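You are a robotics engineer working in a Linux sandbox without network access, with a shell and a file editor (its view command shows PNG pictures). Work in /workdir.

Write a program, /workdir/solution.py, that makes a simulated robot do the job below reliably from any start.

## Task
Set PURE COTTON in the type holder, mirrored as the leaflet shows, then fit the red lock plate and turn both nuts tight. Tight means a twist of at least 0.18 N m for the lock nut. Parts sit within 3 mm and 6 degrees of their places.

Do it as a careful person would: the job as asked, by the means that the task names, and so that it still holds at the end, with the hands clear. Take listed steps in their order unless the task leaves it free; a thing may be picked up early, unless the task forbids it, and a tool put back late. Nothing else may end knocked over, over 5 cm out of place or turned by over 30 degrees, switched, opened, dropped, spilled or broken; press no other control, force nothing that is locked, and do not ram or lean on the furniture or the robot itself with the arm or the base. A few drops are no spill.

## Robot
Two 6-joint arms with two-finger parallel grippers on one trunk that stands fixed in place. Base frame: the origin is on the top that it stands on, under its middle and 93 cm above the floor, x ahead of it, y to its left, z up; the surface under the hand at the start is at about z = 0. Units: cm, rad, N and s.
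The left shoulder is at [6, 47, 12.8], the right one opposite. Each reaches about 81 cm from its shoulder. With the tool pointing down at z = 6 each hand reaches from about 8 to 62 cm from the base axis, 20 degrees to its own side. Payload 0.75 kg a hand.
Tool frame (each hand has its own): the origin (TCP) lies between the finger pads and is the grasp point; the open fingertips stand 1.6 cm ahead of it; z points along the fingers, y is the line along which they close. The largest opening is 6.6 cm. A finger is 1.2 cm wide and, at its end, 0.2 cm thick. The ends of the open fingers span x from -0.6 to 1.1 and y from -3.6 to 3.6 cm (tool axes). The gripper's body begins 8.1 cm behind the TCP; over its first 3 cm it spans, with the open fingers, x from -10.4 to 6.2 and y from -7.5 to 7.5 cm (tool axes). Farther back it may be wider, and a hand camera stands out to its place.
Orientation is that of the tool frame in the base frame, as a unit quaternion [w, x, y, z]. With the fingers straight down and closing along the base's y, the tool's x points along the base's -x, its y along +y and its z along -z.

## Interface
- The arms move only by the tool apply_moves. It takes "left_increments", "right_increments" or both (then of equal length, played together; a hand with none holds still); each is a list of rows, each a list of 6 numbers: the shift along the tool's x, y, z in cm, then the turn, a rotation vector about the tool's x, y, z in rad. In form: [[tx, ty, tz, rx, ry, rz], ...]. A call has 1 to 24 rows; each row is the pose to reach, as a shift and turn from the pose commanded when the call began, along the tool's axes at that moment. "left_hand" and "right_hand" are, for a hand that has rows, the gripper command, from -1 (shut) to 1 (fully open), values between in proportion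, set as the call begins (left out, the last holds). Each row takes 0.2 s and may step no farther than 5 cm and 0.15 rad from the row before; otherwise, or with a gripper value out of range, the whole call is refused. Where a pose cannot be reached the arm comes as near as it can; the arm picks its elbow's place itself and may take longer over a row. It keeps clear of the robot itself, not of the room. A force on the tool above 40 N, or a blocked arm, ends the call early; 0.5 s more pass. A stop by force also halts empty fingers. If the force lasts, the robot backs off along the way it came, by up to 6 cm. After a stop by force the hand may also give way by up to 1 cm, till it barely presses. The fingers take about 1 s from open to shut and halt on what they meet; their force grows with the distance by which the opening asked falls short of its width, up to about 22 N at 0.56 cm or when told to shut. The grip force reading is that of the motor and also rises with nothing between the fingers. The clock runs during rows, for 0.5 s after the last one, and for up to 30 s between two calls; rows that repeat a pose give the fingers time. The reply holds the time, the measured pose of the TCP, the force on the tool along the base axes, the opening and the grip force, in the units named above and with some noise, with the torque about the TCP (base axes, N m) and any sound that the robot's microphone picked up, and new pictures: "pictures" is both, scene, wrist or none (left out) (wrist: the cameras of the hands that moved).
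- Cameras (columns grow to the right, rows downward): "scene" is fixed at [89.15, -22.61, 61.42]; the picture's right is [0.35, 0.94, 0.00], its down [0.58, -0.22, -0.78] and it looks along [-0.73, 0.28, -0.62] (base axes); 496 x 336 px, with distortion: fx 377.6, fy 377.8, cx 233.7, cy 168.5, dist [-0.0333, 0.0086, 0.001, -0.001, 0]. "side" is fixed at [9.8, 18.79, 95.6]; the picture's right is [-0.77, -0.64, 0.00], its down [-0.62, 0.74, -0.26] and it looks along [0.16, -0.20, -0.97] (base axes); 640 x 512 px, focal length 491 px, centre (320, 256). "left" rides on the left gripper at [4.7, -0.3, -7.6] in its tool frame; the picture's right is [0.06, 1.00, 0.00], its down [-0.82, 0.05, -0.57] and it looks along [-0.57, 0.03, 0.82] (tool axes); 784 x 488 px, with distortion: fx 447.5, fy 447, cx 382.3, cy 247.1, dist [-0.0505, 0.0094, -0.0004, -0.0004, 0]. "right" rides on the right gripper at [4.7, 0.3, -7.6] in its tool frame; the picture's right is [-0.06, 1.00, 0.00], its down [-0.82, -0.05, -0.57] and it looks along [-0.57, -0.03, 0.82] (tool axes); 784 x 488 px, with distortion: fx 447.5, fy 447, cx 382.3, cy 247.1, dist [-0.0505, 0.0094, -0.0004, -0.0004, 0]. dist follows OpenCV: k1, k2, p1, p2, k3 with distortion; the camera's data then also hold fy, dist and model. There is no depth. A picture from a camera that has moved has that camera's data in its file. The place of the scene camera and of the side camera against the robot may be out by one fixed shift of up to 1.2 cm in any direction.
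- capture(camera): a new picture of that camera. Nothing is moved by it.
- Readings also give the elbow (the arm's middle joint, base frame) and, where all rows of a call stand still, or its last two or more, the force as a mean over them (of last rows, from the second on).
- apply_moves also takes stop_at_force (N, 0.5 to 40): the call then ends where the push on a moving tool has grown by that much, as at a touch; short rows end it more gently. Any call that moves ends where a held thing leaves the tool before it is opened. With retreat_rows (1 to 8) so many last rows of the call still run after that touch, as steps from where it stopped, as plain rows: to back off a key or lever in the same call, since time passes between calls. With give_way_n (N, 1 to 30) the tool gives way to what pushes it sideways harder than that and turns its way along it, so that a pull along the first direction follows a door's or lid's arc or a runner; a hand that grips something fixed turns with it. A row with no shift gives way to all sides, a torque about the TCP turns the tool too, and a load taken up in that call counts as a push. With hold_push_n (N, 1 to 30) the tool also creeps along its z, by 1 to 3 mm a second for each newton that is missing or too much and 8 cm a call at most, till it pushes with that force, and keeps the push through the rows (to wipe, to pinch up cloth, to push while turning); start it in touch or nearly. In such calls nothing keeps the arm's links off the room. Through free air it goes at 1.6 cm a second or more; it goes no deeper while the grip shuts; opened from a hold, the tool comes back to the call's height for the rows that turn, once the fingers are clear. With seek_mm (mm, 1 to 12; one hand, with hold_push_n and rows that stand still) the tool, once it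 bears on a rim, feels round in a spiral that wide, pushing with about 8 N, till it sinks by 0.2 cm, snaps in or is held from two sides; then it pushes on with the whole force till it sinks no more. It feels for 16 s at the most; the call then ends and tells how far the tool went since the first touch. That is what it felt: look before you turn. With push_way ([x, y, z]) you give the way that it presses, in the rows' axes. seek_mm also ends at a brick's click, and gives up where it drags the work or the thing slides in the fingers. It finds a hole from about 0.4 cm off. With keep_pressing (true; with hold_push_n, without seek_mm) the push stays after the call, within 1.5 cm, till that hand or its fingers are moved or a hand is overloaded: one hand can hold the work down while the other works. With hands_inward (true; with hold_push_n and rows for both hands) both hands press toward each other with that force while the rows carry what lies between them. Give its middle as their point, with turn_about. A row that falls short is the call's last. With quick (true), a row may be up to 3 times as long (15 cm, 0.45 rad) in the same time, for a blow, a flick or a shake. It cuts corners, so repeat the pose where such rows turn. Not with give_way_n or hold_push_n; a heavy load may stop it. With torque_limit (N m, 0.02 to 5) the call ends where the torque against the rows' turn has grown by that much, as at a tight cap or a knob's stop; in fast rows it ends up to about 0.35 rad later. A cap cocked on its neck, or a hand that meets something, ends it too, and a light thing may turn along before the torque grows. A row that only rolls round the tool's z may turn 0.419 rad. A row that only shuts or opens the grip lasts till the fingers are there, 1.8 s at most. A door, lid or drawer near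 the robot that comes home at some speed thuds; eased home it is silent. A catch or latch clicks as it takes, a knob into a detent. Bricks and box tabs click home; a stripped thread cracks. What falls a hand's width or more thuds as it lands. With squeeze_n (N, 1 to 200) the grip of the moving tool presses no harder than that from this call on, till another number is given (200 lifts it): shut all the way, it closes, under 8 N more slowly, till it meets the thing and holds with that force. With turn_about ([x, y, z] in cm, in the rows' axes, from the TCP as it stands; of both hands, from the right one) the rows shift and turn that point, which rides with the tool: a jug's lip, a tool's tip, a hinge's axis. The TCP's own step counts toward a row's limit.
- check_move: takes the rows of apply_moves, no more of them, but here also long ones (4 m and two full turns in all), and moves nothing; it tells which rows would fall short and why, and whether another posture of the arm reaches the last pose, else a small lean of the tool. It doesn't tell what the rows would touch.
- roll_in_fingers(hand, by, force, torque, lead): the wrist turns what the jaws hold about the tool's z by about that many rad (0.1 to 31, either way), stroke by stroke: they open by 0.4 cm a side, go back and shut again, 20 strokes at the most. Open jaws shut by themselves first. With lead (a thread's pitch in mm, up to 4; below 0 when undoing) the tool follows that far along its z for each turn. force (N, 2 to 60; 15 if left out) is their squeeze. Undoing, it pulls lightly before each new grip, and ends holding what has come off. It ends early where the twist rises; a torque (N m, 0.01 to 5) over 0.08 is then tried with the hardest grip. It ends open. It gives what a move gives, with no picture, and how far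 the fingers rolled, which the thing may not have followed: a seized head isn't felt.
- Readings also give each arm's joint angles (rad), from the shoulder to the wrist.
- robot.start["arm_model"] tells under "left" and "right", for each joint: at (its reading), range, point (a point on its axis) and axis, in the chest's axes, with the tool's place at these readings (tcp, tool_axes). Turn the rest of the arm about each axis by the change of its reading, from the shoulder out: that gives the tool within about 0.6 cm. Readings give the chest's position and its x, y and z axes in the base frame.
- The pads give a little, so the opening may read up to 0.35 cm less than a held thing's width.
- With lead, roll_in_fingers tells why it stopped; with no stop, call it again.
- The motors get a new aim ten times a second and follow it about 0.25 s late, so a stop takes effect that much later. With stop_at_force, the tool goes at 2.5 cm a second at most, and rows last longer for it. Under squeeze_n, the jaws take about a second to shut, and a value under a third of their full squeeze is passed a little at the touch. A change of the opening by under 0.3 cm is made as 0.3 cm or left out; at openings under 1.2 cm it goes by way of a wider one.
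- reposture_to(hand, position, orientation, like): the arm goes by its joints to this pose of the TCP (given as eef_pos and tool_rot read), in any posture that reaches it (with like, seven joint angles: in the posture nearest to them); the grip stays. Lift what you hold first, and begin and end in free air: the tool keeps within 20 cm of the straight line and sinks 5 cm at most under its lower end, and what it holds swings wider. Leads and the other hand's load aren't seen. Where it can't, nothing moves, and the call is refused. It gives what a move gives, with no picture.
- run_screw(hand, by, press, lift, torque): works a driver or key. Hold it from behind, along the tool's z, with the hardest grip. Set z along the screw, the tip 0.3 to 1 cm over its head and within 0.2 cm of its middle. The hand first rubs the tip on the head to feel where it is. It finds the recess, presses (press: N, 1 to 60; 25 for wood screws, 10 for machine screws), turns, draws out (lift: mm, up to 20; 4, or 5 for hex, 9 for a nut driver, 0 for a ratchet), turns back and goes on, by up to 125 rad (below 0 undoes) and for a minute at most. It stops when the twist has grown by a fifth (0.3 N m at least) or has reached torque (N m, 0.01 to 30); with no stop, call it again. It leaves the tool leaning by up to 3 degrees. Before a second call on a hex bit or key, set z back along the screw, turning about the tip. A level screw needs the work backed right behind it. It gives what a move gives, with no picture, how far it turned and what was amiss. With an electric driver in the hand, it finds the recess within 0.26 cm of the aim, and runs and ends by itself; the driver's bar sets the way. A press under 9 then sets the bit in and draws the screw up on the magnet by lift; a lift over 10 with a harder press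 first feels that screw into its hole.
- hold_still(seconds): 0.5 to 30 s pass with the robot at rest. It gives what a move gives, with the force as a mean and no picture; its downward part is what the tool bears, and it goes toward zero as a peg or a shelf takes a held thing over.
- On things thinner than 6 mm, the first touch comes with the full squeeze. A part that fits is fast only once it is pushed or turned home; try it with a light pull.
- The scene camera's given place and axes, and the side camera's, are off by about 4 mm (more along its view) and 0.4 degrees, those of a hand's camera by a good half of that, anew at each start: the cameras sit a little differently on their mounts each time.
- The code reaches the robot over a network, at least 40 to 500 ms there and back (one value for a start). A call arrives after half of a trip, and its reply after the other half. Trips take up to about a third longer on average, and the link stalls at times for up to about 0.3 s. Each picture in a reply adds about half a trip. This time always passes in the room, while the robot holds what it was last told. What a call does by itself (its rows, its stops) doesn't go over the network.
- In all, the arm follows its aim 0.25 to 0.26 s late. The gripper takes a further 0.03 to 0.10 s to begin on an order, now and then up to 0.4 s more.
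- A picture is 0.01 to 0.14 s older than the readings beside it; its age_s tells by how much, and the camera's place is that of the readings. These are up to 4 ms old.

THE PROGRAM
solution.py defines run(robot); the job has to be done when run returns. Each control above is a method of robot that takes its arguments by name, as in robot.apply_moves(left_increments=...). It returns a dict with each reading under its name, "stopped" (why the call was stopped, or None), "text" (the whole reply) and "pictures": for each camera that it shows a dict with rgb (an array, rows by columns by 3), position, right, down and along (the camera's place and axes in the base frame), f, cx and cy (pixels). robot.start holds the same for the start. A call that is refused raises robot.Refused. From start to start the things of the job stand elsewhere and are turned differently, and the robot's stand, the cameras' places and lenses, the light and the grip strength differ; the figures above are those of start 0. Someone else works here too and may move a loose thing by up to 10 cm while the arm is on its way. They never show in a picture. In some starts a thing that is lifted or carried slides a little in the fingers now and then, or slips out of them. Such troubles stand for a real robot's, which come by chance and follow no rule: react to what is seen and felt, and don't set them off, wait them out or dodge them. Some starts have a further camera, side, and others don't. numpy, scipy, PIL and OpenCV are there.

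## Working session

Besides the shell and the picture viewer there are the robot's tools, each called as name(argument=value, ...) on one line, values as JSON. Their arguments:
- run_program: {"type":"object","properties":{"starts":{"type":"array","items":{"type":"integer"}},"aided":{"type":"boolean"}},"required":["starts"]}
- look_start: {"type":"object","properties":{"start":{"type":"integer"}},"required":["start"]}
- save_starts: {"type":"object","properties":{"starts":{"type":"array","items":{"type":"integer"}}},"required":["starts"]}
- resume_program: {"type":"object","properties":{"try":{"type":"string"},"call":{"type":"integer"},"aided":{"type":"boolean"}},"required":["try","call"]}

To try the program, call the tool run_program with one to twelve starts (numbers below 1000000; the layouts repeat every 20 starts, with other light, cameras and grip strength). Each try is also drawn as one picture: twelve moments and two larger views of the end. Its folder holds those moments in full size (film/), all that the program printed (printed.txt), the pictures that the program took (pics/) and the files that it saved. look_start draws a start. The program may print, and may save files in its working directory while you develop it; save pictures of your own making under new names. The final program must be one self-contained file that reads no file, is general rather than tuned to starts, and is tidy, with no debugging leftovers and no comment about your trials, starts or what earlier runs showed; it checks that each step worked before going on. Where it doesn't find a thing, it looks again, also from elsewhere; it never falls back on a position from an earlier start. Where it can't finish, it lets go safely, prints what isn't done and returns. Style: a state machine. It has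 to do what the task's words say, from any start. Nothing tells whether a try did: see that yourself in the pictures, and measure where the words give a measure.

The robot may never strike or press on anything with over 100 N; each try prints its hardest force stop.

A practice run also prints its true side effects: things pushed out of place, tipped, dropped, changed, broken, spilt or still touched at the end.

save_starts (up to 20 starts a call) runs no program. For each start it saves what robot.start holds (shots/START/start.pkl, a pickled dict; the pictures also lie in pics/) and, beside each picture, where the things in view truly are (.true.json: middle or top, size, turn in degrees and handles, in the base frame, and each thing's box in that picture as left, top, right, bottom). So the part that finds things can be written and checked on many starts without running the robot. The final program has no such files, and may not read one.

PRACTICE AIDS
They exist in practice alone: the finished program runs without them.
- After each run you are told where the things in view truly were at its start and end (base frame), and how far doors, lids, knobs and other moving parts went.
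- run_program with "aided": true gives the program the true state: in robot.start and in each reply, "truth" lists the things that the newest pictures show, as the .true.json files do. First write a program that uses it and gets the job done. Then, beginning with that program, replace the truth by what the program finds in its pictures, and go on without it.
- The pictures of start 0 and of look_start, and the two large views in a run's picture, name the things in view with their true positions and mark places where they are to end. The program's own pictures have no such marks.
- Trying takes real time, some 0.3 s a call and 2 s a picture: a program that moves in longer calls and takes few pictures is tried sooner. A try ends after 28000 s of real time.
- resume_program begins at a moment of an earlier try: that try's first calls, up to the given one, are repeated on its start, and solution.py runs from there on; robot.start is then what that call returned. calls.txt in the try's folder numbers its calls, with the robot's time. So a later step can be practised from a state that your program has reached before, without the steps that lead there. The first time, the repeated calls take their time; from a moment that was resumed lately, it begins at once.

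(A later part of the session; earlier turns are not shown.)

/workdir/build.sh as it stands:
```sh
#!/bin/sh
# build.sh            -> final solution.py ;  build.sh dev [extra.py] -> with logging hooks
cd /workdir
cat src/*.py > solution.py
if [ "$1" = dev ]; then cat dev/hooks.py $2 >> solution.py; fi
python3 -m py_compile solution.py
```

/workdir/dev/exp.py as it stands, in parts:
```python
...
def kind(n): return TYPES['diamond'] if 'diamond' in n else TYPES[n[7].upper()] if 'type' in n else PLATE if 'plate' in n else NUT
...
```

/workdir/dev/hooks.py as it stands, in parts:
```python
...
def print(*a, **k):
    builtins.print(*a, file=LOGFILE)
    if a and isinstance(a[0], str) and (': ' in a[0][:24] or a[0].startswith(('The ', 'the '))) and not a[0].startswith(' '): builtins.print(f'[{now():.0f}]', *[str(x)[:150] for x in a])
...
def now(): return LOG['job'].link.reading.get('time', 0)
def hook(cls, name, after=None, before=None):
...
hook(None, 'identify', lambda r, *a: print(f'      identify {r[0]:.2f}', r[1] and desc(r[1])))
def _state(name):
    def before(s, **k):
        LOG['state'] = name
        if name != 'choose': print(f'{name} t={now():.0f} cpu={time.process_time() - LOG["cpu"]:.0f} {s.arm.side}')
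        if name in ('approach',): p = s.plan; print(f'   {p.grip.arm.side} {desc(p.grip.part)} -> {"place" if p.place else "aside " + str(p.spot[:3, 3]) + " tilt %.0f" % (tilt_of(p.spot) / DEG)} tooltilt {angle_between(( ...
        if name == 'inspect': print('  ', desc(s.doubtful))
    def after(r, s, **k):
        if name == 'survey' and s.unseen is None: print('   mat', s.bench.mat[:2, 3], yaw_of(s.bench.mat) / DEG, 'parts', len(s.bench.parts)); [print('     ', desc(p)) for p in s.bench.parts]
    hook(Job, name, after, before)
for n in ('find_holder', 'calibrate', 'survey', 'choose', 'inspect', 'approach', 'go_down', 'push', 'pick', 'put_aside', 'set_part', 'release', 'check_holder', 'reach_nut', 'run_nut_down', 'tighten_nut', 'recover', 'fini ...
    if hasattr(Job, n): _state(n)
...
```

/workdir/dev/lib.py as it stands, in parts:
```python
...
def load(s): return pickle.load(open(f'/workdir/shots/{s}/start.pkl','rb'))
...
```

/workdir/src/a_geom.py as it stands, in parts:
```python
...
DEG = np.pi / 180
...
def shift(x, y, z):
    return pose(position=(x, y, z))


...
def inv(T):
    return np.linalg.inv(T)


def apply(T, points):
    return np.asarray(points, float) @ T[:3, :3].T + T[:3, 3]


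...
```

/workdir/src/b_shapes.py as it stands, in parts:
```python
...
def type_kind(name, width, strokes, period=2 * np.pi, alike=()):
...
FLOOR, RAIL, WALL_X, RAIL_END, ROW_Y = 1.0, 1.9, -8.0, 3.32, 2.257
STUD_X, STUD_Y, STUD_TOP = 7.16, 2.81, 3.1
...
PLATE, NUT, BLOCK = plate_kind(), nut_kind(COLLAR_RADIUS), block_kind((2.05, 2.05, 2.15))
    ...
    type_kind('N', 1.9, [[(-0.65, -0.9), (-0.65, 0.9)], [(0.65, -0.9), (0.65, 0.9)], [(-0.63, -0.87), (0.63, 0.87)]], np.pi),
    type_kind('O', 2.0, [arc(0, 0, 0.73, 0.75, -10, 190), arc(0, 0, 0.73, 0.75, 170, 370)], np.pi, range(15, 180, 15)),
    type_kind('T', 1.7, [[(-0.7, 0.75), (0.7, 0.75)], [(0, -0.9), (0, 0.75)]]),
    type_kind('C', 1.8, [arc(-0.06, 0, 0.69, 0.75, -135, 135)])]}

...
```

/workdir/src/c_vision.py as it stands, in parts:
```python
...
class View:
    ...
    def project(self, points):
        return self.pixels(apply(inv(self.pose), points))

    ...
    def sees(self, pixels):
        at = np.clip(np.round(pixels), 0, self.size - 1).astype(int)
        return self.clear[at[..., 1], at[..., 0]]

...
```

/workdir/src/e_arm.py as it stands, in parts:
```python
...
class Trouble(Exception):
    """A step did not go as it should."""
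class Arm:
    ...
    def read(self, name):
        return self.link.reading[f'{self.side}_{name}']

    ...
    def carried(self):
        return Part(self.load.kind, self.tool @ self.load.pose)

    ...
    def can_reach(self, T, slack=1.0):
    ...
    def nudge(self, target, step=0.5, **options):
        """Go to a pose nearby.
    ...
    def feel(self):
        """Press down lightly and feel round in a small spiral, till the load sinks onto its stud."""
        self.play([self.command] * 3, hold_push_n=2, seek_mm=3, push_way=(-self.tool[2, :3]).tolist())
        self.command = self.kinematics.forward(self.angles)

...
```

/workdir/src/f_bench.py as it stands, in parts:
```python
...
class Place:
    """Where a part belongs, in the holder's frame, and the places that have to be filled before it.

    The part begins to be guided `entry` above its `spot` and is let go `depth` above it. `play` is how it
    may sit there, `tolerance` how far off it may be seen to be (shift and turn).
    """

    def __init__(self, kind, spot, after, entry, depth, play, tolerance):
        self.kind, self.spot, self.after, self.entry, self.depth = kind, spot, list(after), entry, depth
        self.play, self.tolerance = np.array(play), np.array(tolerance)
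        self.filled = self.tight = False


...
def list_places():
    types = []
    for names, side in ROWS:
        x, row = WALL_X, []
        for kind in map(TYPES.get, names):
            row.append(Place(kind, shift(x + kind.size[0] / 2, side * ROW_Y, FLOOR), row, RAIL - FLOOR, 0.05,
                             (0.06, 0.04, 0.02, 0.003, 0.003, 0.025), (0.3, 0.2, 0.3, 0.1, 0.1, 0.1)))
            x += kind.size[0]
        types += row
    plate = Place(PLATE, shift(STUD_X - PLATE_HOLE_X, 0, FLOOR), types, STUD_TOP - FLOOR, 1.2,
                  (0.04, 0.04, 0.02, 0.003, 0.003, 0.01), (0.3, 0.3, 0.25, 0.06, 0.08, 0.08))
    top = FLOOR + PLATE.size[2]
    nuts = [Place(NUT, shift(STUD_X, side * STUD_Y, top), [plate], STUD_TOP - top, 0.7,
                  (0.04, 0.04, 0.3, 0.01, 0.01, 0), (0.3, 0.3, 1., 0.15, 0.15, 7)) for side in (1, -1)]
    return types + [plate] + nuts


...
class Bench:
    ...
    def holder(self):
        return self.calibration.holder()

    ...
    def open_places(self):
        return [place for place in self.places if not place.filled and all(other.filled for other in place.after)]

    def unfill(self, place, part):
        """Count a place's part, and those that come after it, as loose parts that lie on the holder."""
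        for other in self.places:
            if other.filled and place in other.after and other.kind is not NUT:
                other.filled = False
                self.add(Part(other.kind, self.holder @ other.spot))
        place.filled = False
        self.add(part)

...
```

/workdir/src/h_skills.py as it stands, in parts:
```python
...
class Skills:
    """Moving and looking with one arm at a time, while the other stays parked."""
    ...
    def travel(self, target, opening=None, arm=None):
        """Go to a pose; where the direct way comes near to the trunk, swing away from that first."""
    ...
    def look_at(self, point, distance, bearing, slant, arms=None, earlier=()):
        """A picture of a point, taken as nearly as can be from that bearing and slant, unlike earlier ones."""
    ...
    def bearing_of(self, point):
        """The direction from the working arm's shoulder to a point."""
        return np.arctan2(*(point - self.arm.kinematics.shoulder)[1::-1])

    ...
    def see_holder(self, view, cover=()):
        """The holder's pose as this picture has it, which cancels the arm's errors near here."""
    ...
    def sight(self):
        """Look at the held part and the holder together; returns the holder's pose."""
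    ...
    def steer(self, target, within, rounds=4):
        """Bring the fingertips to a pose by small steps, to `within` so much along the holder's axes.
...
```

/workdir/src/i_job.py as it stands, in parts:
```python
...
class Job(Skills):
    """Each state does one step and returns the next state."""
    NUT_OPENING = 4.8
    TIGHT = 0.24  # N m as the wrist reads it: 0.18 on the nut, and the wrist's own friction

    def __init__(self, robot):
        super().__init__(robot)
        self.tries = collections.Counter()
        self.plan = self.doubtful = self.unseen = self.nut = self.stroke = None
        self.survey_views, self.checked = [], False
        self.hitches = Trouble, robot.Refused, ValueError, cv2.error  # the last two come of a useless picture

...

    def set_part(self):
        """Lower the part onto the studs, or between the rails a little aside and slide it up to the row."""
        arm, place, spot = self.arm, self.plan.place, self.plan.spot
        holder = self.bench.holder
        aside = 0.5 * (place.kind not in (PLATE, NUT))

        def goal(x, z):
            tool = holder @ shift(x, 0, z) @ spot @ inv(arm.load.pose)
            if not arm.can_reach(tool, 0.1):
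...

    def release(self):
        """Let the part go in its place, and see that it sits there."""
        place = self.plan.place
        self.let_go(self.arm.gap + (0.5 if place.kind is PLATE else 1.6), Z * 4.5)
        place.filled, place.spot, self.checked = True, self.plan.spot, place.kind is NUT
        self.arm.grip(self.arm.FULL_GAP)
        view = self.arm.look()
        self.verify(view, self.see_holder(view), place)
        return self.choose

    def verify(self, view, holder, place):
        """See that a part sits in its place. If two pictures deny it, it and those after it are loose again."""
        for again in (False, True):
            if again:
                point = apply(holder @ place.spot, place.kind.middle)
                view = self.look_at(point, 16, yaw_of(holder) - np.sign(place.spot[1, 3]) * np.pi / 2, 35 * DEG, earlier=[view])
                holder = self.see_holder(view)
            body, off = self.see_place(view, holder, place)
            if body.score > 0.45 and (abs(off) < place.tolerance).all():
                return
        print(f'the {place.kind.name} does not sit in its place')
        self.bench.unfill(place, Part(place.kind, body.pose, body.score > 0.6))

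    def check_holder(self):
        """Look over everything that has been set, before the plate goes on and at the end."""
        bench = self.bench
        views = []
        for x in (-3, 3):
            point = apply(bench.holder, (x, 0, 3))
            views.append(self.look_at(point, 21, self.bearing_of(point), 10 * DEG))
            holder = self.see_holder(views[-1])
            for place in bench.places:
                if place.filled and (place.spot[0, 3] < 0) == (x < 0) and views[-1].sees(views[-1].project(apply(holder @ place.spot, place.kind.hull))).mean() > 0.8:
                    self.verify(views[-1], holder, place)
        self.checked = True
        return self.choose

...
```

```bash
cd /workdir; cp -r src backups/src12; python3 - <<'EOF'
import re
def sub(f,a,b):
    s=open(f).read(); assert s.count(a)==1,(f,a,s.count(a)); open(f,'w').write(s.replace(a,b))
f='src/b_shapes.py'
sub(f,"type_kind('O', 2.0,","type_kind('O', 2.05,")
sub(f,"type_kind('T', 1.7,","type_kind('T', 1.69,")
sub(f,"type_kind('C', 1.8,","type_kind('C', 1.86,")
f='src/f_bench.py'
sub(f,'''    The part begins to be guided `entry` above its `spot` and is let go `depth` above it. `play` is how it
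    may sit there, `tolerance` how far off it may be seen to be (shift and turn).
    """

    def __init__(self, kind, spot, after, entry, depth, play, tolerance):
        self.kind, self.spot, self.after, self.entry, self.depth = kind, spot, list(after), entry, depth
''','''    The `heights` over its `spot` are where the part begins to be guided, where it is surely in, and where it
    is let go. `play` is how it may sit there, `tolerance` how far off it may be seen to be (shift and turn).
    """

    def __init__(self, kind, spot, after, heights, play, tolerance):
        self.kind, self.spot, self.after = kind, spot, list(after)
        self.entry, self.inside, self.depth = heights
''')
sub(f,"row, RAIL - FLOOR, 0.05,","row, (RAIL - FLOOR, 0.65, 0.05),")
sub(f,"types, STUD_TOP - FLOOR, 1.2,","types, (STUD_TOP - FLOOR, 1.35, 0.95),")
sub(f,"[plate], STUD_TOP - top, 0.7,","[plate], (STUD_TOP - top, 0.95, 0.7),")
sub(f,'''        """Count a place's part, and those that come after it, as loose parts that lie on the holder."""
        for other in self.places:
            if other.filled and place in other.after and other.kind is not NUT:''','''        """Count a place's part, and the types after it in its row, as loose parts that lie on the holder."""
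        for other in self.places:
            if other.filled and place in other.after and other.kind not in (PLATE, NUT):''')
EOF
sed -n 1,60p src/a_geom.py
```

```text
"""Set PURE COTTON in the type holder, fit the lock plate and tighten both nuts.

Lengths are in cm and angles in rad. A pose is a 4x4 matrix. The arms' readings are corrected by a
model that is fitted to pictures of the holder; every grasp and every fit is guided by the hand's camera.
"""
import collections
import itertools

import cv2
import numpy as np
from scipy.ndimage import binary_fill_holes
from scipy.spatial.transform import Rotation

X, Y, Z = np.eye(3)
DEG = np.pi / 180


# ---------------------------------------------------------------- geometry

def rot(vector):
    return cv2.Rodrigues(np.asarray(vector, float))[0]


def rotvec(matrix):
    return Rotation.from_matrix(matrix).as_rotvec()


def pose(rotation=np.eye(3), position=(0, 0, 0)):
    """One pose, or an array of poses from arrays of rotations or positions."""
    out = np.zeros(np.broadcast_shapes(np.shape(rotation)[:-2], np.shape(position)[:-1]) + (4, 4))
    out[..., :3, :3], out[..., :3, 3], out[..., 3, 3] = rotation, position, 1
    return out


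def shift(x, y, z):
    return pose(position=(x, y, z))


def flat_pose(x, y, z, yaw):
    return pose(rot(Z * yaw), (x, y, z))


def inv(T):
    return np.linalg.inv(T)


def apply(T, points):
    return np.asarray(points, float) @ T[:3, :3].T + T[:3, 3]


def carry(poses, points):
    """The points as they stand at each of an array of poses."""
    return points @ np.swapaxes(poses[..., :3, :3], -1, -2) + poses[..., None, :3, 3]


def twist_to_pose(twist):
    return pose(rot(twist[3:]), twist[:3])


def pose_to_twist(T):
```

```bash
cd /workdir; python3 - <<'EOF'
f='src/i_job.py'; s=open(f).read()
a=s.index("    def set_part(self):"); b=s.index("    def release(self):")
new='''    # Setting a part

    def goal(self, x, z):
        """The tool's pose that holds the part so far along the holder from its place, and so high over it."""
        tool = self.sighted @ shift(x, 0, z) @ self.plan.spot @ inv(self.arm.load.pose)
        if not self.arm.can_reach(tool, 0.1):
            raise Trouble(f'the place of the {self.plan.place.kind.name} is out of reach')
        return tool

    def height(self):
        """How high the held part is over its place."""
        return (inv(self.sighted) @ self.arm.carried.pose - self.plan.spot)[2, 3]

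    def set_part(self):
        """Bring the part over its place, a type a little aside of it, and aim by what the camera sees."""
        place, self.sighted = self.plan.place, self.bench.holder
        aside = self.ASIDE * (place.kind not in (PLATE, NUT))
        self.travel(self.goal(aside, place.entry + 3))
        self.sighted = self.sight()
        self.steer(self.goal(aside, place.entry + 1.1), (0.2, 0.2, 0.4), 2)
        self.sighted = self.sight()
        return self.slide_in if aside else self.thread_on

    def slide_in(self):
        """Lower the type between the rails and slide it up to the row."""
        name = self.plan.place.kind.name
        if not self.enter(self.ASIDE, (0.2, 0.06, 0.25), 4):
            raise Trouble(f'the {name} does not go between the rails')
        self.steer(self.goal(self.ASIDE, 0.22), (0.4, 0.2, 0.2), 2)
        self.steer(self.goal(-0.05, 0.22), (0.09, 0.2, 0.3), 3)
        if not self.sink(-0.05):
            raise Trouble(f'the {name} has not gone in')
        return self.release

    def thread_on(self):
        """Lower the plate or a nut onto the studs; where it comes to rest on their tips, feel for the way."""
        place = self.plan.place
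        if not (self.enter(0, (0.07, 0.06, 0.25), 2) and self.sink(0)):
            self.arm.feel()
            self.sighted = self.sight()
            if self.height() > place.inside or not self.sink(0):
                raise Trouble(f'the {place.kind.name} does not go on')
        return self.release

    def enter(self, x, within, tries):
        """Lower the part to where it is guided; returns whether it got there."""
        entry = self.plan.place.entry
        self.steer(self.goal(x, entry + 0.3), within, 5)
        for _ in range(tries):
            self.arm.nudge(self.goal(x, max(entry - 0.5, self.height() - 0.9)), 0.4)
            if self.height() < entry - 0.25:
                return True
            self.steer(self.goal(x, self.height()), within, 2)
        return self.height() < entry - 0.25

    def sink(self, x):
        """Lower the part to where it is let go; returns whether the arm and a picture both say that it is in."""
        place = self.plan.place
        self.steer(self.goal(x, place.depth), (0.12, 0.2, 0.2), 2)
        reached = self.height()
        self.sighted = self.sight()
        return max(reached, self.height()) < place.inside

'''
s=s[:a]+new+s[b:]
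s=s.replace('''    NUT_OPENING = 4.8
''','''    ASIDE = 0.5  # how far from the row a type is lowered
    NUT_OPENING = 4.8
''').replace("self.plan = self.doubtful = self.unseen = self.nut = self.stroke = None","self.plan = self.doubtful = self.unseen = self.sighted = self.nut = self.stroke = None")
open(f,'w').write(s)
h=open('dev/hooks.py').read().replace("'set_part', 'release'","'set_part', 'slide_in', 'thread_on', 'release'")
h=h.replace("def _state(name):","hook(Job, 'sink', lambda r, s, x: print(f'      sink {r} height {s.height():.2f}'))\nhook(Arm, 'feel', lambda r, a: print('      FELT', now(), a.link.reading['stopped']))\ndef _state(name):")
open('dev/hooks.py','w').write(h)
EOF
python3 - <<'EOF'
import glob,re,numpy as np,collections
# old logs: arm-side height at the end of the last steer = depth + z miss
D=collections.defaultdict(list)
for f in sorted(glob.glob('/workdir/runs/0[234]*/log.txt')):
    L=open(f).read().split('\n'); last=None; kind=None
    for l in L:
        m=re.match(r'\s+steer \[(.*)\]',l)
        if m: last=float(m[1].split()[2])
        m=re.match(r'   (left|right) (.*)@.*-> place',l)
        if m: kind=m[2] if 'lock' in m[2] else 'type'
        if l.startswith('release'): D[kind].append(last)
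for k,v in D.items(): print(k,len(v),np.percentile(v,(0,5,50,90,95,99,100)).round(2))
EOF
```

```text
type 536 [-0.17 -0.07  0.08  0.18  0.19  0.29  0.52]
lock plate 59 [-0.39 -0.29  0.01  0.16  0.17  0.17  0.18]
lock nut 128 [-0.14 -0.08  0.05  0.15  0.19  0.24  0.28]
```

```bash
cd /workdir; python3 - <<'EOF'
def sub(f,a,b):
    s=open(f).read(); assert s.count(a)==1,(f,a,s.count(a)); open(f,'w').write(s.replace(a,b))
f='src/i_job.py'
sub(f,'''    def verify(self, view, holder, place):
        """See that a part sits in its place. If two pictures deny it, it and those after it are loose again."""''','''    def verify(self, view, holder, place, share=1.):
        """See that a part sits in its place, within a share of the tolerance; if two pictures deny it, it is loose again."""''')
sub(f,"(abs(off) < place.tolerance).all():","(abs(off) < share * place.tolerance).all():")
sub(f,'''        """Look over everything that has been set, before the plate goes on and at the end."""
        bench = self.bench
        views = []
        for x in (-3, 3):
            point = apply(bench.holder, (x, 0, 3))
            views.append(self.look_at(point, 21, self.bearing_of(point), 10 * DEG))
            holder = self.see_holder(views[-1])
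            for place in bench.places:
                if place.filled and (place.spot[0, 3] < 0) == (x < 0) and views[-1].sees(views[-1].project(apply(holder @ place.spot, place.kind.hull))).mean() > 0.8:
                    self.verify(views[-1], holder, place)
''','''        """Look over everything that has been set, most strictly just before the plate goes on."""
        bench = self.bench
        share = 0.75 if any(place.kind is PLATE for place in bench.open_places()) else 1.
        for x in (-3, 3):
            point = apply(bench.holder, (x, 0, 3))
            view = self.look_at(point, 21, self.bearing_of(point), 10 * DEG)
            holder = self.see_holder(view)
            for place in bench.places:
                in_sight = view.sees(view.project(apply(holder @ place.spot, place.kind.hull))).mean() > 0.8
                if place.filled and in_sight and (place.spot[0, 3] < 0) == (x < 0):
                    self.verify(view, holder, place, share)
''')
EOF
cat > dev/misaim2.py <<'EOF'
_lp = list_places
def list_places():
    P = _lp()[-3:]; P[0].after = []; return P[:1]
_sight = Skills.sight
RNG = np.random.default_rng()
def _s(self):
    H = _sight(self); k = self.tries['pick']; self.tries['sight', k] += 1
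    if self.tries['sight', k] == 2:
        a = RNG.uniform(0, 7); o = RNG.uniform(0.18, 0.3) * np.array([np.cos(a), np.sin(a), 0]) + Z * 0.4; print('      MISAIM', o)
        return H @ shift(*o)
    if self.tries['sight', k] in (3, 4): return H @ shift(0, 0, 0.35)
    return H
Skills.sight = _s
EOF
./build.sh dev dev/misaim2.py
```

```text
(no output)
```

run_program(starts=[349,340,341,342,343,345,346,347], aided=true)

```text
start 349: the program ran to its end; ended at 151 s after 86 calls; force stops 0; side effects: none; picture: runs/048_start349/film.png
truly, at the start (base frame, cm): type holder middle [34.0, 0.6, 2.7], turned -90.0 degrees; diamond type middle [37.0, 19.2, 2.3], turned 178.0 degrees; letter e type middle [26.5, 1.7, 2.3], turned 134.0 degrees; letter r type middle [55.6, 12.1, 0.9], turned -103.0 degrees; letter u type middle [28.1, -15.7, 2.3], turned 75.0 degrees; letter p type middle [18.8, -9.3, 1.1], turned -90.0 degrees; diamond type middle [47.0, -21.3, 2.3], turned 7.0 degrees; letter n type middle [23.8, -6.0, 2.3], turned 65.0 degrees; letter o type middle [22.3, 1.1, 2.3], turned 172.0 degrees; letter t type middle [38.8, -21.8, 2.3], turned 72.0 degrees; letter t type middle [53.6, -0.3, 2.3], turned 15.0 degrees; letter o type middle [33.7, -21.8, 2.3], turned 10.0 degrees; letter c type middle [22.7, 20.4, 2.3], turned 116.0 degrees; lock plate middle [45.9, 3.0, 1.6], turned -107.0 degrees; lock nut middle [31.7, 14.3, 1.8], turned 8.0 degrees; lock nut middle [35.4, -16.1, 1.8], turned -97.0 degrees
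truly, at the end (base frame, cm): type holder middle [33.9, 0.7, 2.7], turned -90.0 degrees; diamond type middle [37.0, 19.2, 2.3], turned 178.0 degrees; letter e type middle [26.5, 1.7, 2.3], turned 134.0 degrees; letter r type middle [55.6, 12.1, 0.9], turned -103.0 degrees; letter u type middle [28.1, -15.7, 2.3], turned 75.0 degrees; letter p type middle [18.8, -9.3, 1.1], turned -90.0 degrees; diamond type middle [47.0, -21.3, 2.3], turned 7.0 degrees; letter n type middle [23.8, -6.0, 2.3], turned 65.0 degrees; letter o type middle [22.3, 1.1, 2.3], turned 172.0 degrees; letter t type middle [38.8, -21.8, 2.3], turned 72.0 degrees; letter t type middle [53.6, -0.3, 2.3], turned 15.0 degrees; letter o type middle [33.7, -21.8, 2.3], turned 10.0 degrees; letter c type middle [22.7, 20.4, 2.3], turned 116.0 degrees; lock plate middle [33.8, -5.5, 2.6], turned -91.0 degrees; lock nut middle [31.7, 14.3, 1.8], turned 8.0 degrees; lock nut middle [35.4, -16.1, 1.8], turned -97.0 degrees
[151] The type is set, the plate is fitted and both nuts are tight.

start 340: the program ran to its end; ended at 421 s after 222 calls; force stops 1, the hardest at 64 N; side effects: none; picture: runs/048_start340/film.png
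truly, at the start (base frame, cm): type holder middle [26.1, -6.6, 2.7], turned 83.0 degrees; diamond type middle [20.3, 20.9, 1.1], turned 166.0 degrees; letter e type middle [36.6, -12.0, 2.3], turned -56.0 degrees; letter r type middle [51.8, 9.3, 1.1], turned 84.0 degrees; letter u type middle [35.3, -7.8, 2.3], turned 149.0 degrees; letter p type middle [43.5, 14.7, 2.3], turned -13.0 degrees; diamond type middle [34.8, 2.5, 2.3], turned 118.0 degrees; letter n type middle [34.4, 7.8, 2.3], turned -156.0 degrees; letter o type middle [21.1, 13.5, 2.3], turned 174.0 degrees; letter t type middle [46.6, -23.5, 2.3], turned 113.0 degrees; letter t type middle [27.5, 14.6, 2.3], turned 131.0 degrees; letter o type middle [38.7, -25.2, 2.3], turned 28.0 degrees; letter c type middle [17.5, -0.8, 2.3], turned 150.0 degrees; lock plate middle [46.0, 1.1, 1.6], turned 17.0 degrees; lock nut middle [45.2, -8.9, 1.8], turned -105.0 degrees; lock nut middle [32.2, -23.1, 1.8], turned 40.0 degrees
truly, at the end (base frame, cm): type holder middle [24.0, -8.2, 2.7], turned 95.0 degrees; diamond type middle [20.3, 20.9, 1.1], turned 166.0 degrees; letter e type middle [36.6, -12.0, 2.3], turned -56.0 degrees; letter r type middle [51.8, 9.3, 1.1], turned 84.0 degrees; letter u type middle [35.3, -7.8, 2.3], turned 149.0 degrees; letter p type middle [43.5, 14.7, 2.3], turned -13.0 degrees; diamond type middle [35.1, 2.7, 2.3], turned 127.0 degrees; letter n type middle [33.8, 0.1, 2.1], turned -95.0 degrees; letter o type middle [21.1, 13.5, 2.3], turned 174.0 degrees; letter t type middle [46.6, -23.5, 2.3], turned 113.0 degrees; letter t type middle [27.5, 14.6, 2.3], turned 131.0 degrees; letter o type middle [38.7, -25.2, 2.3], turned 28.0 degrees; letter c type middle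 [17.2, -0.9, 2.3], turned 150.0 degrees; lock plate middle [23.3, -2.1, 2.6], turned 96.0 degrees; lock nut middle [45.2, -8.9, 1.8], turned -105.0 degrees; lock nut middle [32.2, -23.1, 1.8], turned 40.0 degrees
[121] thread_on: the holder is not where it was
[164] thread_on: the holder is not where it was
[186] put_aside: the left arm was stopped: stopped in row 8 (left hand): the force on the tool passed its limit at 64 N (the readings are from after the sto
[329] set_part: the holder is not where it was
[365] set_part: the holder is not where it was
[421] The type is set, the plate is fitted and both nuts are tight.

start 341: the program ran to its end; ended at 165 s after 91 calls; force stops 0; side effects: none; picture: runs/048_start341/film.png
truly, at the start (base frame, cm): type holder middle [34.0, 0.6, 2.7], turned -90.0 degrees; diamond type middle [46.0, 18.9, 2.3], turned -52.0 degrees; letter e type middle [43.3, -9.3, 2.3], turned -107.0 degrees; letter r type middle [18.5, 4.8, 0.9], turned -109.0 degrees; letter u type middle [49.9, -18.8, 2.3], turned -112.0 degrees; letter p type middle [23.4, 1.7, 2.3], turned 53.0 degrees; diamond type middle [44.0, 13.6, 2.3], turned 40.0 degrees; letter n type middle [51.5, 9.1, 2.3], turned 13.0 degrees; letter o type middle [49.5, -8.1, 2.3], turned -76.0 degrees; letter t type middle [53.6, -2.9, 2.3], turned 85.0 degrees; letter t type middle [35.7, 14.5, 2.3], turned 171.0 degrees; letter o type middle [23.4, -16.4, 2.3], turned 175.0 degrees; letter c type middle [23.3, 13.4, 2.3], turned -159.0 degrees; lock plate middle [44.5, 1.7, 1.6], turned 90.0 degrees; lock nut middle [34.3, -20.7, 1.8], turned 2.0 degrees; lock nut middle [23.8, -6.4, 1.8], turned -126.0 degrees
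truly, at the end (base frame, cm): type holder middle [34.0, 0.6, 2.7], turned -90.0 degrees; diamond type middle [46.0, 18.9, 2.3], turned -52.0 degrees; letter e type middle [43.3, -9.3, 2.3], turned -107.0 degrees; letter r type middle [18.5, 4.8, 0.9], turned -109.0 degrees; letter u type middle [49.9, -18.8, 2.3], turned -112.0 degrees; letter p type middle [23.4, 1.7, 2.3], turned 53.0 degrees; diamond type middle [44.0, 13.6, 2.3], turned 40.0 degrees; letter n type middle [51.5, 9.1, 2.3], turned 13.0 degrees; letter o type middle [49.5, -8.1, 2.3], turned -76.0 degrees; letter t type middle [53.6, -2.9, 2.3], turned 85.0 degrees; letter t type middle [35.7, 14.5, 2.3], turned 171.0 degrees; letter o type middle [23.4, -16.4, 2.3], turned 175.0 degrees; letter c type middle [23.3, 13.4, 2.3], turned -159.0 degrees; lock plate middle [34.0, -5.5, 2.6], turned -90.0 degrees; lock nut middle [34.3, -20.7, 1.8], turned 2.0 degrees; lock nut middle [23.8, -6.4, 1.8], turned -126.0 degrees
[164] The type is set, the plate is fitted and both nuts are tight.

start 342: the program ran to its end; ended at 773 s after 396 calls; force stops 0; side effects: none; picture: runs/048_start342/film.png
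truly, at the start (base frame, cm): type holder middle [21.8, 0.4, 2.7], turned 98.0 degrees; diamond type middle [38.2, -7.9, 2.3], turned -51.0 degrees; letter e type middle [31.1, -14.8, 2.3], turned 51.0 degrees; letter r type middle [41.2, -2.2, 2.3], turned 49.0 degrees; letter u type middle [24.7, -13.8, 2.3], turned -61.0 degrees; letter p type middle [49.2, -3.9, 2.3], turned 126.0 degrees; diamond type middle [48.5, -17.4, 2.3], turned -128.0 degrees; letter n type middle [45.5, 0.2, 2.3], turned 80.0 degrees; letter o type middle [46.9, 15.2, 2.3], turned 38.0 degrees; letter t type middle [52.1, -9.2, 2.3], turned 162.0 degrees; letter t type middle [34.1, -7.8, 2.3], turned -54.0 degrees; letter o type middle [22.0, -18.1, 2.3], turned 58.0 degrees; letter c type middle [30.7, 18.2, 2.3], turned -70.0 degrees; lock plate middle [36.1, 6.5, 1.6], turned -94.0 degrees; lock nut middle [39.8, 19.2, 1.8], turned 119.0 degrees; lock nut middle [49.4, 21.2, 1.8], turned 128.0 degrees
truly, at the end (base frame, cm): type holder middle [21.8, 0.5, 2.7], turned 98.0 degrees; diamond type middle [38.2, -7.9, 2.3], turned -51.0 degrees; letter e type middle [31.1, -14.8, 2.3], turned 51.0 degrees; letter r type middle [41.2, -2.2, 2.3], turned 49.0 degrees; letter u type middle [24.7, -13.8, 2.3], turned -61.0 degrees; letter p type middle [49.2, -3.9, 2.3], turned 126.0 degrees; diamond type middle [48.5, -17.4, 2.3], turned -128.0 degrees; letter n type middle [45.5, 0.2, 2.3], turned 80.0 degrees; letter o type middle [46.9, 15.2, 2.3], turned 38.0 degrees; letter t type middle [52.1, -9.2, 2.3], turned 162.0 degrees; letter t type middle [34.1, -7.8, 2.3], turned -54.0 degrees; letter o type middle [22.0, -18.1, 2.3], turned 58.0 degrees; letter c type middle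 [30.7, 18.2, 2.3], turned -70.0 degrees; lock plate middle [20.9, 6.1, 3.8], turned 97.0 degrees; lock nut middle [39.8, 19.2, 1.8], turned 119.0 degrees; lock nut middle [49.4, 21.2, 1.8], turned 128.0 degrees
[125] thread_on: the holder is not where it was
[137] find_holder: the lock plate slipped out of the left hand
[260] thread_on: the holder is not where it was
[287] find_holder: the lock plate slipped out of the right hand
[362] set_part: the lock plate slipped out of the left hand
[774] Not done: the lock plate is not in its place.

start 343: the program ran to its end; ended at 161 s after 76 calls; force stops 0; side effects: none; picture: runs/048_start343/film.png
truly, at the start (base frame, cm): type holder middle [32.8, 5.9, 2.7], turned -176.0 degrees; diamond type middle [42.1, -8.1, 2.3], turned -175.0 degrees; letter e type middle [37.8, -2.1, 2.3], turned 109.0 degrees; letter r type middle [46.7, 1.0, 2.3], turned -140.0 degrees; letter u type middle [50.7, -15.7, 2.3], turned 120.0 degrees; letter p type middle [35.5, -13.7, 2.3], turned -105.0 degrees; diamond type middle [43.9, -18.7, 2.3], turned -26.0 degrees; letter n type middle [28.8, -22.3, 2.3], turned -68.0 degrees; letter o type middle [22.9, 17.5, 2.3], turned 115.0 degrees; letter t type middle [18.5, -20.8, 0.8], turned -177.0 degrees; letter t type middle [18.4, 24.3, 1.1], turned -111.0 degrees; letter o type middle [51.3, 4.1, 2.3], turned -103.0 degrees; letter c type middle [30.8, -10.8, 2.3], turned 162.0 degrees; lock plate middle [50.4, 11.6, 1.6], turned -99.0 degrees; lock nut middle [48.0, -9.7, 1.8], turned 46.0 degrees; lock nut middle [20.1, 6.6, 1.1], turned -137.0 degrees
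truly, at the end (base frame, cm): type holder middle [32.7, 6.1, 2.7], turned -177.0 degrees; diamond type middle [42.1, -8.1, 2.3], turned -175.0 degrees; letter e type middle [37.8, -2.1, 2.3], turned 109.0 degrees; letter r type middle [46.7, 1.0, 2.3], turned -140.0 degrees; letter u type middle [50.7, -15.7, 2.3], turned 120.0 degrees; letter p type middle [35.5, -13.7, 2.3], turned -105.0 degrees; diamond type middle [43.9, -18.7, 2.3], turned -26.0 degrees; letter n type middle [28.8, -22.3, 2.3], turned -68.0 degrees; letter o type middle [22.9, 17.5, 2.3], turned 115.0 degrees; letter t type middle [18.5, -20.8, 0.8], turned -177.0 degrees; letter t type middle [18.4, 24.3, 1.1], turned -111.0 degrees; letter o type middle [51.3, 4.1, 2.3], turned -103.0 degrees; letter c type middle [30.8, -10.8, 2.3], turned 162.0 degrees; lock plate middle [26.6, 5.8, 2.6], turned -177.0 degrees; lock nut middle [48.0, -9.7, 1.8], turned 46.0 degrees; lock nut middle [20.1, 6.6, 1.1], turned -137.0 degrees
[161] The type is set, the plate is fitted and both nuts are tight.

start 345: the program ran to its end; ended at 167 s after 83 calls; force stops 0; side effects: none; picture: runs/048_start345/film.png
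truly, at the start (base frame, cm): type holder middle [29.0, -4.4, 2.7], turned -90.0 degrees; diamond type middle [42.3, 17.7, 2.3], turned -155.0 degrees; letter e type middle [48.5, -11.3, 2.3], turned 129.0 degrees; letter r type middle [31.7, 9.6, 2.3], turned -21.0 degrees; letter u type middle [25.8, -21.8, 2.3], turned -22.0 degrees; letter p type middle [47.7, 10.0, 2.3], turned 25.0 degrees; diamond type middle [38.3, -13.4, 2.3], turned 162.0 degrees; letter n type middle [16.5, -24.9, 2.3], turned -161.0 degrees; letter o type middle [13.9, 5.6, 1.0], turned 149.0 degrees; letter t type middle [18.1, -15.6, 2.3], turned -175.0 degrees; letter t type middle [18.4, 0.0, 2.3], turned -38.0 degrees; letter o type middle [22.8, 13.7, 2.3], turned -78.0 degrees; letter c type middle [41.1, 11.4, 2.3], turned 107.0 degrees; lock plate middle [40.1, 1.4, 1.6], turned -95.0 degrees; lock nut middle [32.4, 14.1, 1.8], turned 43.0 degrees; lock nut middle [47.3, -2.7, 1.8], turned 178.0 degrees
truly, at the end (base frame, cm): type holder middle [28.9, -4.7, 2.7], turned -90.0 degrees; diamond type middle [42.3, 17.7, 2.3], turned -155.0 degrees; letter e type middle [48.5, -11.3, 2.3], turned 129.0 degrees; letter r type middle [31.7, 9.6, 2.3], turned -21.0 degrees; letter u type middle [25.8, -21.8, 2.3], turned -22.0 degrees; letter p type middle [47.7, 10.0, 2.3], turned 25.0 degrees; diamond type middle [38.3, -13.4, 2.3], turned 162.0 degrees; letter n type middle [16.5, -24.9, 2.3], turned -161.0 degrees; letter o type middle [13.9, 5.6, 1.0], turned 149.0 degrees; letter t type middle [18.1, -15.6, 2.3], turned -175.0 degrees; letter t type middle [18.4, 0.0, 2.3], turned -38.0 degrees; letter o type middle [22.8, 13.7, 2.3], turned -78.0 degrees; letter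 c type middle [41.1, 11.4, 2.3], turned 107.0 degrees; lock plate middle [28.8, -10.9, 2.6], turned -90.0 degrees; lock nut middle [32.4, 14.1, 1.8], turned 43.0 degrees; lock nut middle [47.3, -2.7, 1.8], turned 178.0 degrees
[167] The type is set, the plate is fitted and both nuts are tight.

start 346: the program ran to its end; ended at 280 s after 149 calls; force stops 0; side effects: none; picture: runs/048_start346/film.png
truly, at the start (base frame, cm): type holder middle [39.1, -6.1, 2.7], turned -96.0 degrees; diamond type middle [23.8, -0.7, 2.3], turned 30.0 degrees; letter e type middle [52.3, -16.7, 2.3], turned -24.0 degrees; letter r type middle [29.0, 19.2, 2.3], turned 39.0 degrees; letter u type middle [23.1, -21.8, 2.3], turned -14.0 degrees; letter p type middle [55.9, -5.9, 0.9], turned 72.0 degrees; diamond type middle [47.7, -11.4, 2.3], turned 97.0 degrees; letter n type middle [18.3, -17.0, 1.1], turned -70.0 degrees; letter o type middle [42.3, 9.9, 2.3], turned -62.0 degrees; letter t type middle [30.6, -10.9, 2.3], turned -31.0 degrees; letter t type middle [33.4, 14.3, 2.3], turned 66.0 degrees; letter o type middle [49.1, -6.2, 2.3], turned 123.0 degrees; letter c type middle [26.1, 5.8, 2.3], turned 113.0 degrees; lock plate middle [50.9, 10.3, 1.6], turned 177.0 degrees; lock nut middle [43.9, 20.6, 1.8], turned 98.0 degrees; lock nut middle [48.6, 19.3, 1.8], turned -154.0 degrees
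truly, at the end (base frame, cm): type holder middle [39.1, -6.1, 2.7], turned -96.0 degrees; diamond type middle [23.8, -0.7, 2.3], turned 30.0 degrees; letter e type middle [52.3, -16.7, 2.3], turned -24.0 degrees; letter r type middle [29.0, 19.2, 2.3], turned 39.0 degrees; letter u type middle [23.1, -21.8, 2.3], turned -14.0 degrees; letter p type middle [55.9, -5.9, 0.9], turned 72.0 degrees; diamond type middle [47.7, -11.4, 2.3], turned 97.0 degrees; letter n type middle [18.3, -17.0, 1.1], turned -70.0 degrees; letter o type middle [42.3, 9.9, 2.3], turned -62.0 degrees; letter t type middle [30.6, -10.9, 2.3], turned -31.0 degrees; letter t type middle [33.4, 14.3, 2.3], turned 66.0 degrees; letter o type middle [49.1, -6.2, 2.3], turned 123.0 degrees; letter c type middle [26.1, 5.8, 2.3], turned 113.0 degrees; lock plate middle [38.5, -12.2, 2.6], turned -96.0 degrees; lock nut middle [43.9, 20.6, 1.8], turned 98.0 degrees; lock nut middle [48.6, 19.3, 1.8], turned -154.0 degrees
[178] thread_on: the lock plate cannot be made out between the fingers
[244] thread_on: the lock plate does not go on
[280] The type is set, the plate is fitted and both nuts are tight.

start 347: the program ran to its end; ended at 179 s after 98 calls; force stops 0; side effects: none; picture: runs/048_start347/film.png
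truly, at the start (base frame, cm): type holder middle [29.0, -4.4, 2.7], turned -90.0 degrees; diamond type middle [18.1, 0.7, 2.3], turned 166.0 degrees; letter e type middle [30.3, -30.0, 0.8], turned -83.0 degrees; letter r type middle [13.6, 17.1, 0.9], turned 83.0 degrees; letter u type middle [41.0, -19.4, 2.3], turned 55.0 degrees; letter p type middle [19.9, 16.3, 2.3], turned 117.0 degrees; diamond type middle [35.0, -16.7, 2.3], turned 113.0 degrees; letter n type middle [20.6, -15.7, 2.3], turned -108.0 degrees; letter o type middle [40.2, -13.9, 2.3], turned 57.0 degrees; letter t type middle [39.9, -27.3, 2.3], turned 23.0 degrees; letter t type middle [47.9, 12.3, 2.3], turned 34.0 degrees; letter o type middle [18.8, 11.2, 2.3], turned 68.0 degrees; letter c type middle [39.3, 15.1, 2.3], turned -36.0 degrees; lock plate middle [27.8, 12.2, 1.6], turned -175.0 degrees; lock nut middle [37.6, -7.8, 1.8], turned -172.0 degrees; lock nut middle [47.2, -3.4, 1.8], turned -30.0 degrees
truly, at the end (base frame, cm): type holder middle [28.9, -4.6, 2.7], turned -91.0 degrees; diamond type middle [18.1, 0.7, 2.3], turned 166.0 degrees; letter e type middle [30.3, -30.0, 0.8], turned -83.0 degrees; letter r type middle [13.6, 17.1, 0.9], turned 83.0 degrees; letter u type middle [41.0, -19.4, 2.3], turned 55.0 degrees; letter p type middle [19.9, 16.3, 2.3], turned 117.0 degrees; diamond type middle [35.0, -16.7, 2.3], turned 113.0 degrees; letter n type middle [20.6, -15.7, 2.3], turned -108.0 degrees; letter o type middle [40.2, -13.9, 2.3], turned 57.0 degrees; letter t type middle [39.9, -27.3, 2.3], turned 23.0 degrees; letter t type middle [47.9, 12.3, 2.3], turned 34.0 degrees; letter o type middle [18.8, 11.2, 2.3], turned 68.0 degrees; letter c type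 middle [39.3, 15.1, 2.3], turned -36.0 degrees; lock plate middle [28.7, -10.7, 2.6], turned -90.0 degrees; lock nut middle [37.6, -7.8, 1.8], turned -172.0 degrees; lock nut middle [47.2, -3.4, 1.8], turned -30.0 degrees
[179] The type is set, the plate is fitted and both nuts are tight.
```

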